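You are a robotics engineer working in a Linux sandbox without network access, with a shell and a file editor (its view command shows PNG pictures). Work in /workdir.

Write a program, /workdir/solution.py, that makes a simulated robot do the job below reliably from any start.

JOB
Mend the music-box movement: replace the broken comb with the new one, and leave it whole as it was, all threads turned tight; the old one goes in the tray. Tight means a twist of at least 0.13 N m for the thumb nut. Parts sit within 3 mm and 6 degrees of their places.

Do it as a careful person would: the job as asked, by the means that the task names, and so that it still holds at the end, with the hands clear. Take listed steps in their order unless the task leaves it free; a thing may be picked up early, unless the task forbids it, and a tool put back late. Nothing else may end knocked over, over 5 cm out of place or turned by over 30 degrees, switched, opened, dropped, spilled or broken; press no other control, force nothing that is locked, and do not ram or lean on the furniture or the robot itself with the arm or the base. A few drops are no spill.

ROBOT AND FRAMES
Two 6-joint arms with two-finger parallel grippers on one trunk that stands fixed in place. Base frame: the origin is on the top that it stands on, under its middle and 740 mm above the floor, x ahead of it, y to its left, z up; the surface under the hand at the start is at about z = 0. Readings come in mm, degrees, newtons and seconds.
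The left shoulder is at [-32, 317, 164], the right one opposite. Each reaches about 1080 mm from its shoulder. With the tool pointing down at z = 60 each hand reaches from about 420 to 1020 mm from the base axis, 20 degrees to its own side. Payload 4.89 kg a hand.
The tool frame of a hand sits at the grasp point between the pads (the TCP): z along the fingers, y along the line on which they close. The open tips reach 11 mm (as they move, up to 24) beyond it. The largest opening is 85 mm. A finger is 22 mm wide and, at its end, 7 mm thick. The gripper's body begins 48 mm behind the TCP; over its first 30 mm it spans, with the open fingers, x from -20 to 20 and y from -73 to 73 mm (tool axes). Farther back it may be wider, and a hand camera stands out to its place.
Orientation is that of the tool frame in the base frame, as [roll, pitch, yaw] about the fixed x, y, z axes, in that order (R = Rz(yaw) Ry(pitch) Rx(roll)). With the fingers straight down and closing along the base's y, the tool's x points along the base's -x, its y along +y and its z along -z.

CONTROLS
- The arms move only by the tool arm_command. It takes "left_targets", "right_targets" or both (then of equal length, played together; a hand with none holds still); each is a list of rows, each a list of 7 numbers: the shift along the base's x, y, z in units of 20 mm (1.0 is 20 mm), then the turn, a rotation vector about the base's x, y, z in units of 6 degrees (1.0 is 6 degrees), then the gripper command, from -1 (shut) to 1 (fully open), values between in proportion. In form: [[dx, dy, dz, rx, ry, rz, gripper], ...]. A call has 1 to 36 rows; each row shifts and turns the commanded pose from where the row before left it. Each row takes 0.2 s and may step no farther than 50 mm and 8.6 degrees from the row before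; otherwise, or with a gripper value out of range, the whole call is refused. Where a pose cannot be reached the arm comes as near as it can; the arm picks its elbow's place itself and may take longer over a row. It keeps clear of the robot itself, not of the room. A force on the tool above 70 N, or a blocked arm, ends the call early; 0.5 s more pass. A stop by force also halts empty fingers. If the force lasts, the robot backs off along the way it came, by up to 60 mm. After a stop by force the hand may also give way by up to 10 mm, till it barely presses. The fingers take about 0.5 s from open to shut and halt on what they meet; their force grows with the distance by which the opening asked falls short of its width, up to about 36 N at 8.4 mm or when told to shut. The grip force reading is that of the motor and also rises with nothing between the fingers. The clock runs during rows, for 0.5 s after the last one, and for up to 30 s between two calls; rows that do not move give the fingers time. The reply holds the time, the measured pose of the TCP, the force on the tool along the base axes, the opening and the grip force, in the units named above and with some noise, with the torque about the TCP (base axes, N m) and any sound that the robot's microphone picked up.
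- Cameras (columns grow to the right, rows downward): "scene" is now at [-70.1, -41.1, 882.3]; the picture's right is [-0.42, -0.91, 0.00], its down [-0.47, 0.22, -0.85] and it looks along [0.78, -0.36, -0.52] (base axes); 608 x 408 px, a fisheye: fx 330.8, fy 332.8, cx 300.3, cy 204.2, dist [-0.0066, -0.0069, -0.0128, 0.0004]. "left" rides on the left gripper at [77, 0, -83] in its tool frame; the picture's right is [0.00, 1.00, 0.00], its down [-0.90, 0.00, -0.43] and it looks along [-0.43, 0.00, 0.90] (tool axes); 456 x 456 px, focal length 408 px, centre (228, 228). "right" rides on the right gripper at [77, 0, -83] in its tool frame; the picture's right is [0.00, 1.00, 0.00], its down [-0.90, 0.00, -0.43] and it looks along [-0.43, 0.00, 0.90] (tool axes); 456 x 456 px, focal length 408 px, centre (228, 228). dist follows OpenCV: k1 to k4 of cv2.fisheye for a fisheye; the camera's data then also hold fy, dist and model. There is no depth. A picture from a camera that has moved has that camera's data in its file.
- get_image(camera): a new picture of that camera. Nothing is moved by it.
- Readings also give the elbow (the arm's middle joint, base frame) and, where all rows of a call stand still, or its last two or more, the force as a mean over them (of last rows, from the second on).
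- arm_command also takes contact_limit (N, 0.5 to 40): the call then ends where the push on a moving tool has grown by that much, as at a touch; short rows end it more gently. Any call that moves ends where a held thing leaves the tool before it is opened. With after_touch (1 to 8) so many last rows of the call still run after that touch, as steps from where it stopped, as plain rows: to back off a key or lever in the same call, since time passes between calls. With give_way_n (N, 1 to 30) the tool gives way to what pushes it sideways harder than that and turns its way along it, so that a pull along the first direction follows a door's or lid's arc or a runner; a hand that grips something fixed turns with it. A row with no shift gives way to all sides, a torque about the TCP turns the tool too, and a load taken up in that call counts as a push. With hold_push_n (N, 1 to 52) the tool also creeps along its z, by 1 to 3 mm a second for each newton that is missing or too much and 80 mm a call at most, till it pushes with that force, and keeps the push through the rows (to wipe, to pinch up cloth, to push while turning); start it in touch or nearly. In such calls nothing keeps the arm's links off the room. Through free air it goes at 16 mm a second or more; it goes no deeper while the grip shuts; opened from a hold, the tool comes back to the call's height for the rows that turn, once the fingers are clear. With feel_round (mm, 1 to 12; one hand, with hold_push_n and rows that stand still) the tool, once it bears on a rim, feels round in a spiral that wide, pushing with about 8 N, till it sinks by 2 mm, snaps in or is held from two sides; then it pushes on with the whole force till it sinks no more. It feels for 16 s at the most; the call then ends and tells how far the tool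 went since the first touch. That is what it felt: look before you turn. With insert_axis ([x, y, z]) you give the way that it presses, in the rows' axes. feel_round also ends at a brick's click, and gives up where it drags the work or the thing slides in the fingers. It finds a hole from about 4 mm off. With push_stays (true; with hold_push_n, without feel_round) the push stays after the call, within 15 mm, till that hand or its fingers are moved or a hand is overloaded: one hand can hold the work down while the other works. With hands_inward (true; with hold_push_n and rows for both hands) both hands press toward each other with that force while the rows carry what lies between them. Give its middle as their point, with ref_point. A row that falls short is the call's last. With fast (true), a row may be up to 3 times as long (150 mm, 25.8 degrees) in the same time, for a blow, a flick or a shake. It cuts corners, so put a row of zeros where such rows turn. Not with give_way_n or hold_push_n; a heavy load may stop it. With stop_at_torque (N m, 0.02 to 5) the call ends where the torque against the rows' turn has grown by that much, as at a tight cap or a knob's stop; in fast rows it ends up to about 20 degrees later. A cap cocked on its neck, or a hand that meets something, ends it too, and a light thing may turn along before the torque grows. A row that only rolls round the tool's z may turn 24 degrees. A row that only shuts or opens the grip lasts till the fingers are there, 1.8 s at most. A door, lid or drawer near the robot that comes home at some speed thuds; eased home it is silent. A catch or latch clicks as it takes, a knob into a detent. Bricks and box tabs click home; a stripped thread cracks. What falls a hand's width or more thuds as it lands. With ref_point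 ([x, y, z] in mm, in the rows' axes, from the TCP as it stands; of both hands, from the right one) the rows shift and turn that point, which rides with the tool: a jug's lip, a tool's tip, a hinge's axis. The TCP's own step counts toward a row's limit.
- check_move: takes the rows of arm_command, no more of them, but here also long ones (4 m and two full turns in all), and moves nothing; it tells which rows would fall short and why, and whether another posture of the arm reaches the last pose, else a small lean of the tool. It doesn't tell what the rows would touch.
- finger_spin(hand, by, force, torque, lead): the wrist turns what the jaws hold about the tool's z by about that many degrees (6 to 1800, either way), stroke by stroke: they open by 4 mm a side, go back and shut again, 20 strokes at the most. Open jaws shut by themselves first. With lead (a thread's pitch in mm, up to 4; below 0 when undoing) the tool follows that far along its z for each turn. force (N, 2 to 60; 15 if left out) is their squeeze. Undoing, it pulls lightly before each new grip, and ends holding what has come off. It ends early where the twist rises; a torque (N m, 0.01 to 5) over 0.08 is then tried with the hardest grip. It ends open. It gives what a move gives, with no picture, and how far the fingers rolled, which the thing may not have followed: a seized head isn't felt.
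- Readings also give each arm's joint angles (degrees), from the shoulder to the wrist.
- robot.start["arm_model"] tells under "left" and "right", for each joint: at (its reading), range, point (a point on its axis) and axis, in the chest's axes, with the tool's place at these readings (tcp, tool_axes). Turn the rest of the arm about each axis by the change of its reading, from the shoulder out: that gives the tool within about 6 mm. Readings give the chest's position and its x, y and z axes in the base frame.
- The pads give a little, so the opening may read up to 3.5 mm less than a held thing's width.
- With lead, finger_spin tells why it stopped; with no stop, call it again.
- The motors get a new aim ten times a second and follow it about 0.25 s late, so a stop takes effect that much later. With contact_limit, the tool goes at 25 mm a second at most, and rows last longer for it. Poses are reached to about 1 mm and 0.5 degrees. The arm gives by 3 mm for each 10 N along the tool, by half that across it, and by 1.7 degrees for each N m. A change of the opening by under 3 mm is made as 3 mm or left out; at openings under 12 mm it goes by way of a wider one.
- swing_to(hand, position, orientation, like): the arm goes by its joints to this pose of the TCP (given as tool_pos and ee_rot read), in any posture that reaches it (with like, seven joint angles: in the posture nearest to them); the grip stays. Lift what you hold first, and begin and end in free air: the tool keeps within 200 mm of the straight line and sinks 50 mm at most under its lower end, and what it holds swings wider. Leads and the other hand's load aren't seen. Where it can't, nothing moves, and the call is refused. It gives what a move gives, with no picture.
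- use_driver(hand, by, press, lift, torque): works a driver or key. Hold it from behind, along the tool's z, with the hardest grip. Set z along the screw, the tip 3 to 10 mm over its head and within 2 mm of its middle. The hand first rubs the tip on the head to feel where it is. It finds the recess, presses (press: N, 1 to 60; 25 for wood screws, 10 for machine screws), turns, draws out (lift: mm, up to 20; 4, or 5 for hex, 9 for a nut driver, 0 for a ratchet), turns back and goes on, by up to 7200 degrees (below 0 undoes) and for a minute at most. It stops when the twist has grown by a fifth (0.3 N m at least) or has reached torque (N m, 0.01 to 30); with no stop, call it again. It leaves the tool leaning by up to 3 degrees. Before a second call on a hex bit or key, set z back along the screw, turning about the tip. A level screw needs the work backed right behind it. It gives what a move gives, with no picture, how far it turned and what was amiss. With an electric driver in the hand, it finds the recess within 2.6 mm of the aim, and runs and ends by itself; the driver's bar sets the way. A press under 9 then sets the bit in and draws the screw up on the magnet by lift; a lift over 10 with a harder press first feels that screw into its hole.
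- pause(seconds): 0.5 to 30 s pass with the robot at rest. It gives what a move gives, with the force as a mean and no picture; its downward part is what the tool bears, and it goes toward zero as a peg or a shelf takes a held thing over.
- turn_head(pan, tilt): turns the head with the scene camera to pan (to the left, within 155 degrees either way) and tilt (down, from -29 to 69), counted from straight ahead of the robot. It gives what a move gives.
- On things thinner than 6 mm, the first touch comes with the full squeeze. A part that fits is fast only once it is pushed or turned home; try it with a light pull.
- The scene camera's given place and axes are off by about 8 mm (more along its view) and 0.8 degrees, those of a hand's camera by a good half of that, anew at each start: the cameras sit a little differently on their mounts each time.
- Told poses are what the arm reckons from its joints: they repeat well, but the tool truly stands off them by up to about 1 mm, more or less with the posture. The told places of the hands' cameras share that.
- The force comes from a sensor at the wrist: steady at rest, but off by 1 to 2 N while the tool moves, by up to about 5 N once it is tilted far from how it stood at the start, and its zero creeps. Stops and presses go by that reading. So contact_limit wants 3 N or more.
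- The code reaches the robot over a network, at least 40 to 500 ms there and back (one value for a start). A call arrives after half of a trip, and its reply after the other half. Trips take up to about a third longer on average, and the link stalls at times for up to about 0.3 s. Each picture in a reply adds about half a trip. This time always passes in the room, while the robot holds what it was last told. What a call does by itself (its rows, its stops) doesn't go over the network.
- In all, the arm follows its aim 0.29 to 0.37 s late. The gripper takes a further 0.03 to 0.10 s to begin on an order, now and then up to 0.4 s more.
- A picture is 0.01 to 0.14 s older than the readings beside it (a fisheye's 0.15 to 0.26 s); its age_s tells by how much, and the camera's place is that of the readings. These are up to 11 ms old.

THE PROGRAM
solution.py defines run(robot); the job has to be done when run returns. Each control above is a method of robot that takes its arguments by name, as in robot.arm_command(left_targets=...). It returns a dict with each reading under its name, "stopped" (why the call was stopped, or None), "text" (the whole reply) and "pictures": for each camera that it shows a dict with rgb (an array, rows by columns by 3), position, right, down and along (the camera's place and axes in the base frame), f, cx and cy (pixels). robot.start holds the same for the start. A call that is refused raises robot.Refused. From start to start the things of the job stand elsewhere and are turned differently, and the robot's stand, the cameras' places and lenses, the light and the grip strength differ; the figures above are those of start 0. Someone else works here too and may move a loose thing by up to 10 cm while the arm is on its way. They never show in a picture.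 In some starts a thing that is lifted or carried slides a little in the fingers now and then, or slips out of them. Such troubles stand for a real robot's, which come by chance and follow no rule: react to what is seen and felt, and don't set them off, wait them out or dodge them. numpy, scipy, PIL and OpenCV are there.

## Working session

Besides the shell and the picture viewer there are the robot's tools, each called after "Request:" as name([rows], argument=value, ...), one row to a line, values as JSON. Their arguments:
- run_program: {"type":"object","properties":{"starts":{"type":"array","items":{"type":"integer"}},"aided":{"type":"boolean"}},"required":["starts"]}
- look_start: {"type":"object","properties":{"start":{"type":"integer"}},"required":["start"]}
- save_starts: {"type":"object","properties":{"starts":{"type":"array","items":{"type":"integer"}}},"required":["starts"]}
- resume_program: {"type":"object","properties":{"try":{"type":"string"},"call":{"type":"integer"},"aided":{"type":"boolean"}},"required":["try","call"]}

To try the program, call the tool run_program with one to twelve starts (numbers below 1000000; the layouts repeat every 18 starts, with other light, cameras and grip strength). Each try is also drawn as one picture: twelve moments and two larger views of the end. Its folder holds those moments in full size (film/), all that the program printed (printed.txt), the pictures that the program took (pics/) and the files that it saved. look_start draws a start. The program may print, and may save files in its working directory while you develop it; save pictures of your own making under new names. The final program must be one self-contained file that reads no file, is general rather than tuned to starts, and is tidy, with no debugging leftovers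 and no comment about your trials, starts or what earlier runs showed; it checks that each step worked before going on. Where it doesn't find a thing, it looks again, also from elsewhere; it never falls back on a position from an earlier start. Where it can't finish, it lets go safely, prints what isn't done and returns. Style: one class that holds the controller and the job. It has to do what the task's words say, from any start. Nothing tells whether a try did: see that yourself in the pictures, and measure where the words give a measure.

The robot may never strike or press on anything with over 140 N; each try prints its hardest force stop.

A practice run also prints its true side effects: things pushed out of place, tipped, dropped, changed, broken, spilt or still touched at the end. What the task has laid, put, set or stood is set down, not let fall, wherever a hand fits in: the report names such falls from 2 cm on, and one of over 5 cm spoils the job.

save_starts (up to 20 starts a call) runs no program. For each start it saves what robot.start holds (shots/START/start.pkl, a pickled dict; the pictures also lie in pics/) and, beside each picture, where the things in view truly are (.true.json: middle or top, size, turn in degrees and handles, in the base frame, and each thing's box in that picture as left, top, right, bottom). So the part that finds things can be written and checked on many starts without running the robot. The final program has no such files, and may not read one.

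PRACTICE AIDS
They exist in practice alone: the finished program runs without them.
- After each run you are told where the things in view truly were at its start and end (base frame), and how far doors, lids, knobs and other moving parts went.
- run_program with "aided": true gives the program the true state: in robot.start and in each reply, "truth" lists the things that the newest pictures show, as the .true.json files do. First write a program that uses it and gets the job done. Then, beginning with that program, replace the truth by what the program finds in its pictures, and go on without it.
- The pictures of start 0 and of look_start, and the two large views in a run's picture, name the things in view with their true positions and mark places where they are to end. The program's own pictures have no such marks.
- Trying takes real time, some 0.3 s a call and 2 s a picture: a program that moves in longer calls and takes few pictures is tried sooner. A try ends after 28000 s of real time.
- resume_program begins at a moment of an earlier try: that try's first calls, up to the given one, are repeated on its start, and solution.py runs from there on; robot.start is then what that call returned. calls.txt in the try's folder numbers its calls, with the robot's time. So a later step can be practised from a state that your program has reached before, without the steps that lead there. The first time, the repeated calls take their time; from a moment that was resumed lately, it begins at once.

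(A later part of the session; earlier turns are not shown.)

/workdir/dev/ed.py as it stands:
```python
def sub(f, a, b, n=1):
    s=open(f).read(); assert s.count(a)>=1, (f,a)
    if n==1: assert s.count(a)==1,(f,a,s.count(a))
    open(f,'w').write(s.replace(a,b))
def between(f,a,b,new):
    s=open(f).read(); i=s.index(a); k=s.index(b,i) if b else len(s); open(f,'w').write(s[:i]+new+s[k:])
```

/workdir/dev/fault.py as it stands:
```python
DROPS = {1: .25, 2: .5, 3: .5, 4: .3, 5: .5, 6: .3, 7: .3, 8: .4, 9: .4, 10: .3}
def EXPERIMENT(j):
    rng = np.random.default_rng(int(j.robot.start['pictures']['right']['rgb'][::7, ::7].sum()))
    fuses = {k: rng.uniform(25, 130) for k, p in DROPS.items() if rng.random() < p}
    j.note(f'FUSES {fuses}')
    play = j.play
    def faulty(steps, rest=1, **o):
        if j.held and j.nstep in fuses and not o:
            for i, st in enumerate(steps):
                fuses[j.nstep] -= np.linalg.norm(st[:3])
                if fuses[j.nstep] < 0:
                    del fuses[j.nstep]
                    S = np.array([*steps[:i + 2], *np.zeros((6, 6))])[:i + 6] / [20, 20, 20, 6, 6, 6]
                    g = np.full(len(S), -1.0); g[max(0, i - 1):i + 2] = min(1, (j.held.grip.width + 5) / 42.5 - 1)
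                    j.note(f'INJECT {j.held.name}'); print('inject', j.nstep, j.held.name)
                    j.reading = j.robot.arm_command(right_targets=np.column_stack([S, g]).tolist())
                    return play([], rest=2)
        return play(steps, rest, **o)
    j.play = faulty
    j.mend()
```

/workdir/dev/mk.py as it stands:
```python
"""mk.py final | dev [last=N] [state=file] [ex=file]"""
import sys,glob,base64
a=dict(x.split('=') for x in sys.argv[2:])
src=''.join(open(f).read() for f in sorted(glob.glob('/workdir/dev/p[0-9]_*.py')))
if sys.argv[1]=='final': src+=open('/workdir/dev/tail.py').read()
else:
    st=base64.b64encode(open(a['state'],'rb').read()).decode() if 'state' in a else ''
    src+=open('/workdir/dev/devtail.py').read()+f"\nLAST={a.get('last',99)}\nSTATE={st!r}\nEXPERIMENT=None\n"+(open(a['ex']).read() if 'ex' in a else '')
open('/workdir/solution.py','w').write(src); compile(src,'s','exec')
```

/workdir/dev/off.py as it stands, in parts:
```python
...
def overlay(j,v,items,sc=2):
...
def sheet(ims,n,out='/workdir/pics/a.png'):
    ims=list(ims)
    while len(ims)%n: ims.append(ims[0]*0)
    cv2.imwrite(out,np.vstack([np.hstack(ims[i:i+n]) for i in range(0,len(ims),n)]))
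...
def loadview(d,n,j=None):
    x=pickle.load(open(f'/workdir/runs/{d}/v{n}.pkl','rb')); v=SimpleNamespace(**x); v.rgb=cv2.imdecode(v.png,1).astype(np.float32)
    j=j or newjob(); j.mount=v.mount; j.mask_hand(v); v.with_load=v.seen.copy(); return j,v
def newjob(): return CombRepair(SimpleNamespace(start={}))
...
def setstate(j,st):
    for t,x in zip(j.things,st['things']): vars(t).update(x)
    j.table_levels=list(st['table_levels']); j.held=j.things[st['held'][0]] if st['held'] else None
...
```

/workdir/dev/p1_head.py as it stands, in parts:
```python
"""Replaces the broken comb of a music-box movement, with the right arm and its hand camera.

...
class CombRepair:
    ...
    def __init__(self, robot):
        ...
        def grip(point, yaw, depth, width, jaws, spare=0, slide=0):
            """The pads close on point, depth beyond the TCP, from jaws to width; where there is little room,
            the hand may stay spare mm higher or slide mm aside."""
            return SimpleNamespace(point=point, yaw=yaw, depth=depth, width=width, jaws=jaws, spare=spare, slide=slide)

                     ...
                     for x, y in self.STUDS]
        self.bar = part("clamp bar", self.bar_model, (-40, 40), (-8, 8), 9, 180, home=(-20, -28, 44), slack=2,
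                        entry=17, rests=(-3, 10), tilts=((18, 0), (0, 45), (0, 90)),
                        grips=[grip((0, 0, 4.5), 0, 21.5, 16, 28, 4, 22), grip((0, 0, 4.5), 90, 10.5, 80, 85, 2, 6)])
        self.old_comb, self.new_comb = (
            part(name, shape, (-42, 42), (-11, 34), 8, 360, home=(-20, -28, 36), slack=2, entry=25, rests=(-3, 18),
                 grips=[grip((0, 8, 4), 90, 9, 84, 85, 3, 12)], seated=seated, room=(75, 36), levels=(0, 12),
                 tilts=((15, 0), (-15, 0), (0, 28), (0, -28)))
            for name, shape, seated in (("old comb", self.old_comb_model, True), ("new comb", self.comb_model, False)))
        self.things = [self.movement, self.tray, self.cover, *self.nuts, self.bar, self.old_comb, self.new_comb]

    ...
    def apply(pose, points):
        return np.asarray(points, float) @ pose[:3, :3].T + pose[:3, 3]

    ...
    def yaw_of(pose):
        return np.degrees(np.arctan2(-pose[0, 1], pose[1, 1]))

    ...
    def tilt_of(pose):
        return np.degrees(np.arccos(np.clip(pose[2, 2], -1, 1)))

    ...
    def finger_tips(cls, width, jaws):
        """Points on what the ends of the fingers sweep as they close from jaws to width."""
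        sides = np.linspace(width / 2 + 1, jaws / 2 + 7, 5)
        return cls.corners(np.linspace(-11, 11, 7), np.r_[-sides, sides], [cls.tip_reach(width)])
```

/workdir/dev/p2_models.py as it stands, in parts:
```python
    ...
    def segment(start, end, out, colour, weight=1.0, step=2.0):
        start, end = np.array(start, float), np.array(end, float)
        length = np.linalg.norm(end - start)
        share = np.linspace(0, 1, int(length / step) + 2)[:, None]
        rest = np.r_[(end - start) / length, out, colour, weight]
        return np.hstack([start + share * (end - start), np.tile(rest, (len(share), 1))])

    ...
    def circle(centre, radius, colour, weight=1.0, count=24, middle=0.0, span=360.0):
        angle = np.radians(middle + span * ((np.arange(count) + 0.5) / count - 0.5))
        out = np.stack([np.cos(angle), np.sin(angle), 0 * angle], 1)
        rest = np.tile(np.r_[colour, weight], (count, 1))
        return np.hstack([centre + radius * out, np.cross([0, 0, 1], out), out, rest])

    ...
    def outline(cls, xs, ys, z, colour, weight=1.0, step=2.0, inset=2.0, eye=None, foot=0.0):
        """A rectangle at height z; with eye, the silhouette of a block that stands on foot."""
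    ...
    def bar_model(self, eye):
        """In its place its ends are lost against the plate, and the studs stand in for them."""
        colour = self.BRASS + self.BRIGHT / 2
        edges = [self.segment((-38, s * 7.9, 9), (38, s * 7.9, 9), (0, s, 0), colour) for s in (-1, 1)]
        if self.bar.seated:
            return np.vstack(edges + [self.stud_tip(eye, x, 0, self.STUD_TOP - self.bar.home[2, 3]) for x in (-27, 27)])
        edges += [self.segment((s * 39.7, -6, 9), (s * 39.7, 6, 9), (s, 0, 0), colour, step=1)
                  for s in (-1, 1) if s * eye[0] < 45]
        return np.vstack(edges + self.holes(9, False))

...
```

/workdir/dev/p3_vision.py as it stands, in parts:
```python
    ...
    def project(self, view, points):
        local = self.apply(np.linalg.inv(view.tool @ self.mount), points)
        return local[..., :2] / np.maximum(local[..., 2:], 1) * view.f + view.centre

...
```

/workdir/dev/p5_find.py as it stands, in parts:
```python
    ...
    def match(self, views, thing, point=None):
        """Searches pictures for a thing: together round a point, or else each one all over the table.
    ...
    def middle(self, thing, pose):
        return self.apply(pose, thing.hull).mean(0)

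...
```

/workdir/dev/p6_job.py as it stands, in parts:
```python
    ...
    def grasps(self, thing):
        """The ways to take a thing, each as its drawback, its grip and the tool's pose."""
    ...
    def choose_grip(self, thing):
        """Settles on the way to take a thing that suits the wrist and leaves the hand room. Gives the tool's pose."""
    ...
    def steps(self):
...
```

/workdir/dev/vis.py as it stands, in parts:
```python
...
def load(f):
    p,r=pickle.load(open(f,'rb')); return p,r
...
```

View /workdir/pics/a.png

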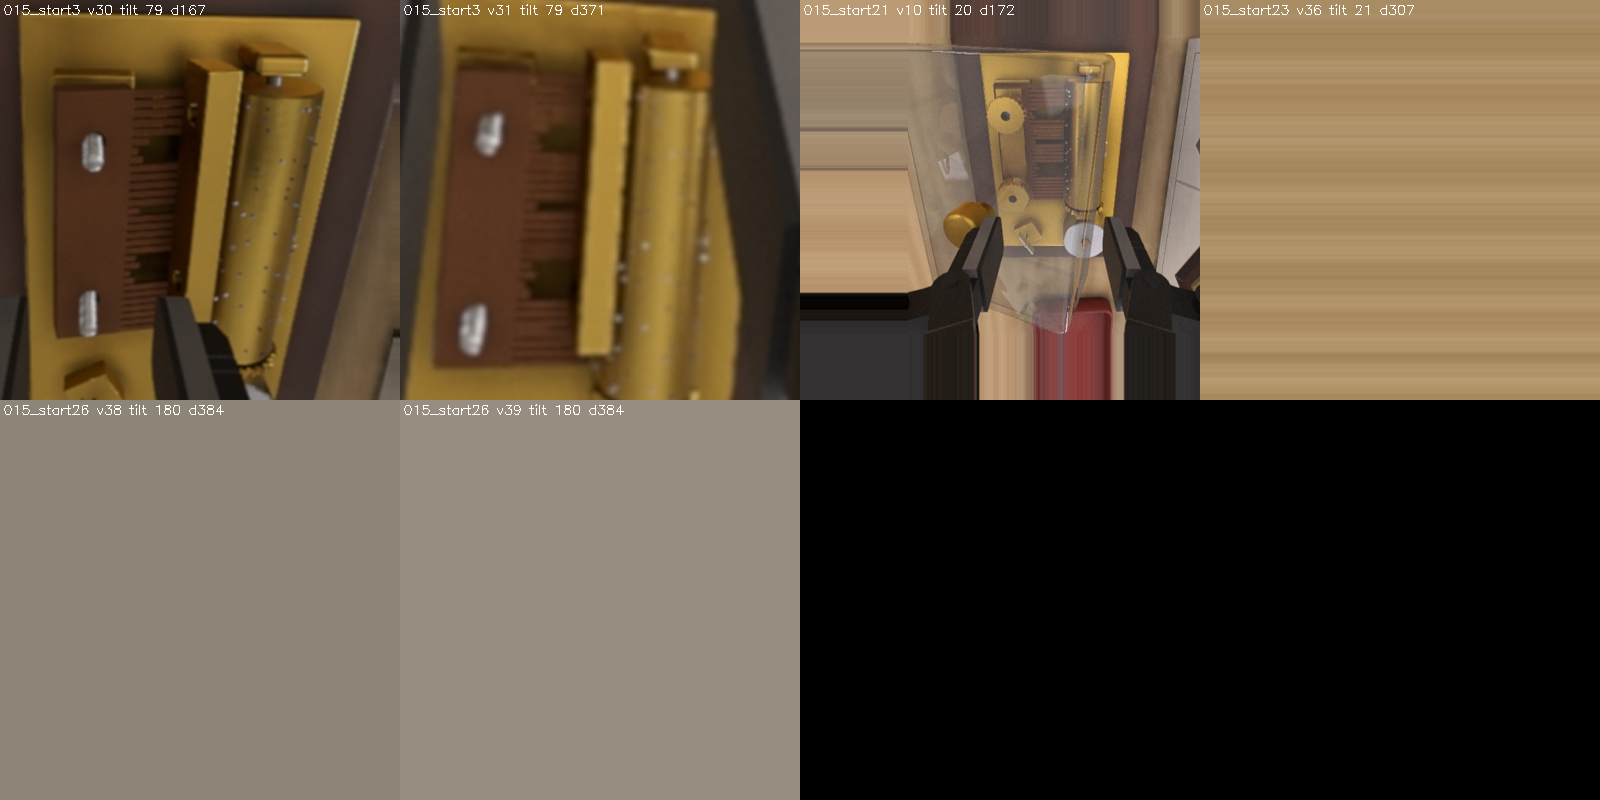

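```bash
cd /workdir/dev && python3 - <<'EOF'
from ed import *
sub('p2_models.py','''        colour = self.BRASS + self.BRIGHT / 2
        edges = [self.segment((-38''','''        colour = self.BRASS + self.BRIGHT / 2
        if abs(eye[1]) > 1.2 * eye[2]:
            side = self.outline((-39.7, 39.7), (0.1, 8.9), 8 * np.sign(eye[1]), colour)
            return side[:, [0, 2, 1, 3, 5, 4, 6, 8, 7, 9, 10, 11, 12]]
        edges = [self.segment((-38''')
sub('p2_models.py','''"""In its place its ends are lost against the plate, and the studs stand in for them."""''','''"""The face that is uppermost. In its place its ends are lost against the plate, and the studs stand in."""''')
EOF
cat > t22.py <<'EOF'
from off import *
# match + choose_grip on saved views: RUN:v1,v2,...
def heights(d,call):
    fs=sorted(glob.glob(f'../runs/{d}/state*_*.pkl'),key=lambda f:int(f.split('_')[-1][:-4]))
    return cv2.imdecode(pickle.load(open([f for f in fs if int(f.split('_')[-1][:-4])<=call][-1],'rb'))['heights'],0).astype(np.float32)
ims=[]
for spec in sys.argv[1:]:
    d,ns=spec.split(':'); ns=[int(n) for n in ns.split(',')]
    j=newjob(); V=[loadview(d,n,j)[1] for n in ns]; st=V[0].state; setstate(j,st); j.heights=heights(d,st['call'])
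    th=j.steps()[st['step']][2]; th.seated=False; nm={'old comb':'broken comb'}.get(th.name,th.name)
    known=[j.middle(t,t.pose) for t in j.things if t.name==th.name and t is not th]
    tr=[x for v in V[::-1] for x in v.truth if x['name']==nm and all(np.linalg.norm(k-x['centre'])>8 for k in known)][0]; T=np.array(tr['centre'],float)
    t=time.process_time(); R=j.match(V,th,T+[8,-8,0]); dt=time.process_time()-t; th.pose=R[0][0]; c=j.middle(th,th.pose)
    bad=[q for p,q in R if np.linalg.norm(j.middle(th,p)-T)>12]
    print(spec,th.name,f'{dt:.0f}s q{R[0][1]:.2f} bad {max(bad,default=0):.2f}',c,f'yaw {j.yaw_of(th.pose):.0f} tilt {j.tilt_of(th.pose):.0f}','| truth',tr['centre'],tr['yaw'],tr['tilt'])
    log=[]; cl=j.clashes
    def clashes(a,b): r=cl(a,b); log.append(r.sum()); return r
    j.clashes=clashes
    tool=j.choose_grip(th); W=list(j.grasps(th)); k=[i for i,w in enumerate(W) if np.allclose(w[2],tool) and w[1] is th.grip][0]
    print('   grip jaws',th.grip.jaws,'at',th.grasp[:3,3],f'yaw {j.yaw_of(tool):.0f} lean {180-j.tilt_of(tool):.0f} drawback {W[k][0]:.1f} clash {log[k]:.1f} min clash {min(log):.1f}')
    v=V[-1]; sc=300/(3.2*max(25,th.room[0]*.8)*v.f/np.linalg.norm((v.tool@j.mount)[:3,3]-c)); im=overlay(j,v,[(th.shape,th.pose)],sc)
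    for p in j.project(v,j.apply(tool,j.finger_tips(th.grip.width,th.grip.jaws))): cv2.circle(im,tuple(int(x) for x in (p+.5)*sc),1,(255,0,255),-1)
    cpx=(j.project(v,c)+.5)*sc; im=cv2.getRectSubPix(im,(330,330),tuple(float(x) for x in cpx)); cv2.putText(im,spec,(3,14),0,.45,(255,255,255)); ims.append(im)
if ims: sheet(ims,4)
EOF
export OMP_NUM_THREADS=1; python3 t22.py 015_start3:30,31,32 015_start21:11,12 015_start23:37,38 015_start26:41,42
```

```text
015_start3:30,31,32 clamp bar 28s q0.41 bad 0.35 [ 702.28 -330.09   54.24] yaw -5 tilt 79 | truth [706.0, -328.0, 48.0] -3.0 79
   grip jaws 85 at [ 0.   16.31  6.47] yaw 87 lean 0 drawback 11.9 clash 0.0 min clash 0.0
015_start21:11,12 dust cover 9s q0.59 bad 0.00 [ 736.74 -367.34   85.79] yaw -7 tilt 21 | truth [739.0, -368.0, 77.0] -6.0 20
   grip jaws 50 at [-0.78 -0.   85.48] yaw -7 lean 21 drawback 5.3 clash 0.0 min clash 0.0
015_start23:37,38 new comb 30s q0.72 bad 0.50 [ 501.71 -206.59    8.44] yaw 34 tilt 20 | truth [502.0, -206.0, 9.0] 36.0 21
   grip jaws 85 at [ 0.   -7.03 12.47] yaw 126 lean 3 drawback 3.1 clash 0.0 min clash 0.0
015_start26:41,42 old comb 30s q0.64 bad 0.49 [ 562.52 -513.16    5.25] yaw -172 tilt 0 | truth [562.0, -514.0, 4.0] 9.0 180
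   grip jaws 85 at [-0.  8. 13.] yaw -82 lean 0 drawback 0.0 clash 0.0 min clash 0.0
```

View /workdir/pics/a.png

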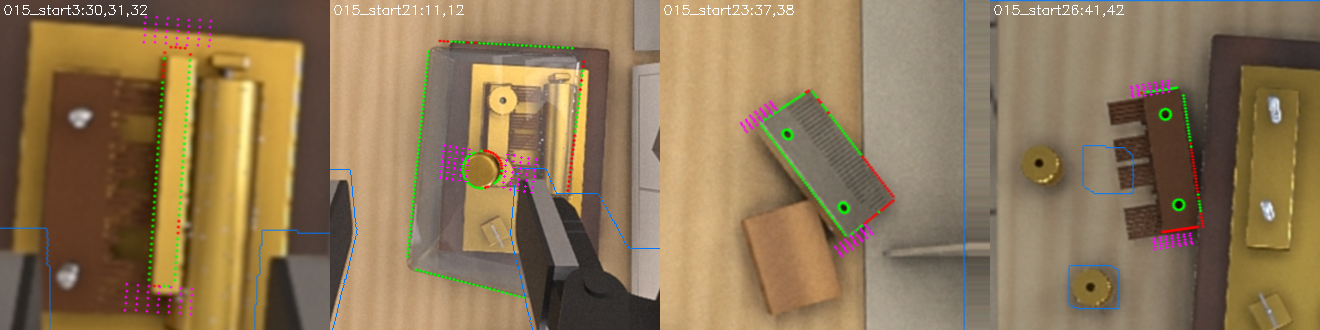

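```bash
cd /workdir/dev && cat t21.py | head -20; python3 mk.py dev ex=fault.py
```

```text
from off import *
# usual grasps: choose_grip on the recorded states at the start of each step
for d in sorted(glob.glob('../runs/013_start*')):
    out=[]
    for f in sorted(glob.glob(d+'/state*_*.pkl'),key=lambda f:int(f.split('_')[-1][:-4])):
        st=pickle.load(open(f,'rb'))
        if st['step']==0: continue
        j=newjob(); setstate(j,st); j.heights=np.minimum(40,cv2.imdecode(st['heights'],0))
        th=j.steps()[st['step']][2]
        if th.pose is None or th.lost or j.held: continue
        t=time.process_time(); tool=j.choose_grip(th); dt=time.process_time()-t
        g=th.grip; usual=np.linalg.norm(th.grasp[:3,3]-np.add(g.point,[0,0,g.depth]))<.1 and g is th.grips[0]
        out.append(f"{st['step']}:{j.yaw_of(tool):.0f}{'' if usual else '!'+str(th.grasp[:3,3])+str(g.jaws)}"+(f'({dt:.1f}s)' if dt>.6 else ''))
    print(d[12:],' '.join(out))
```

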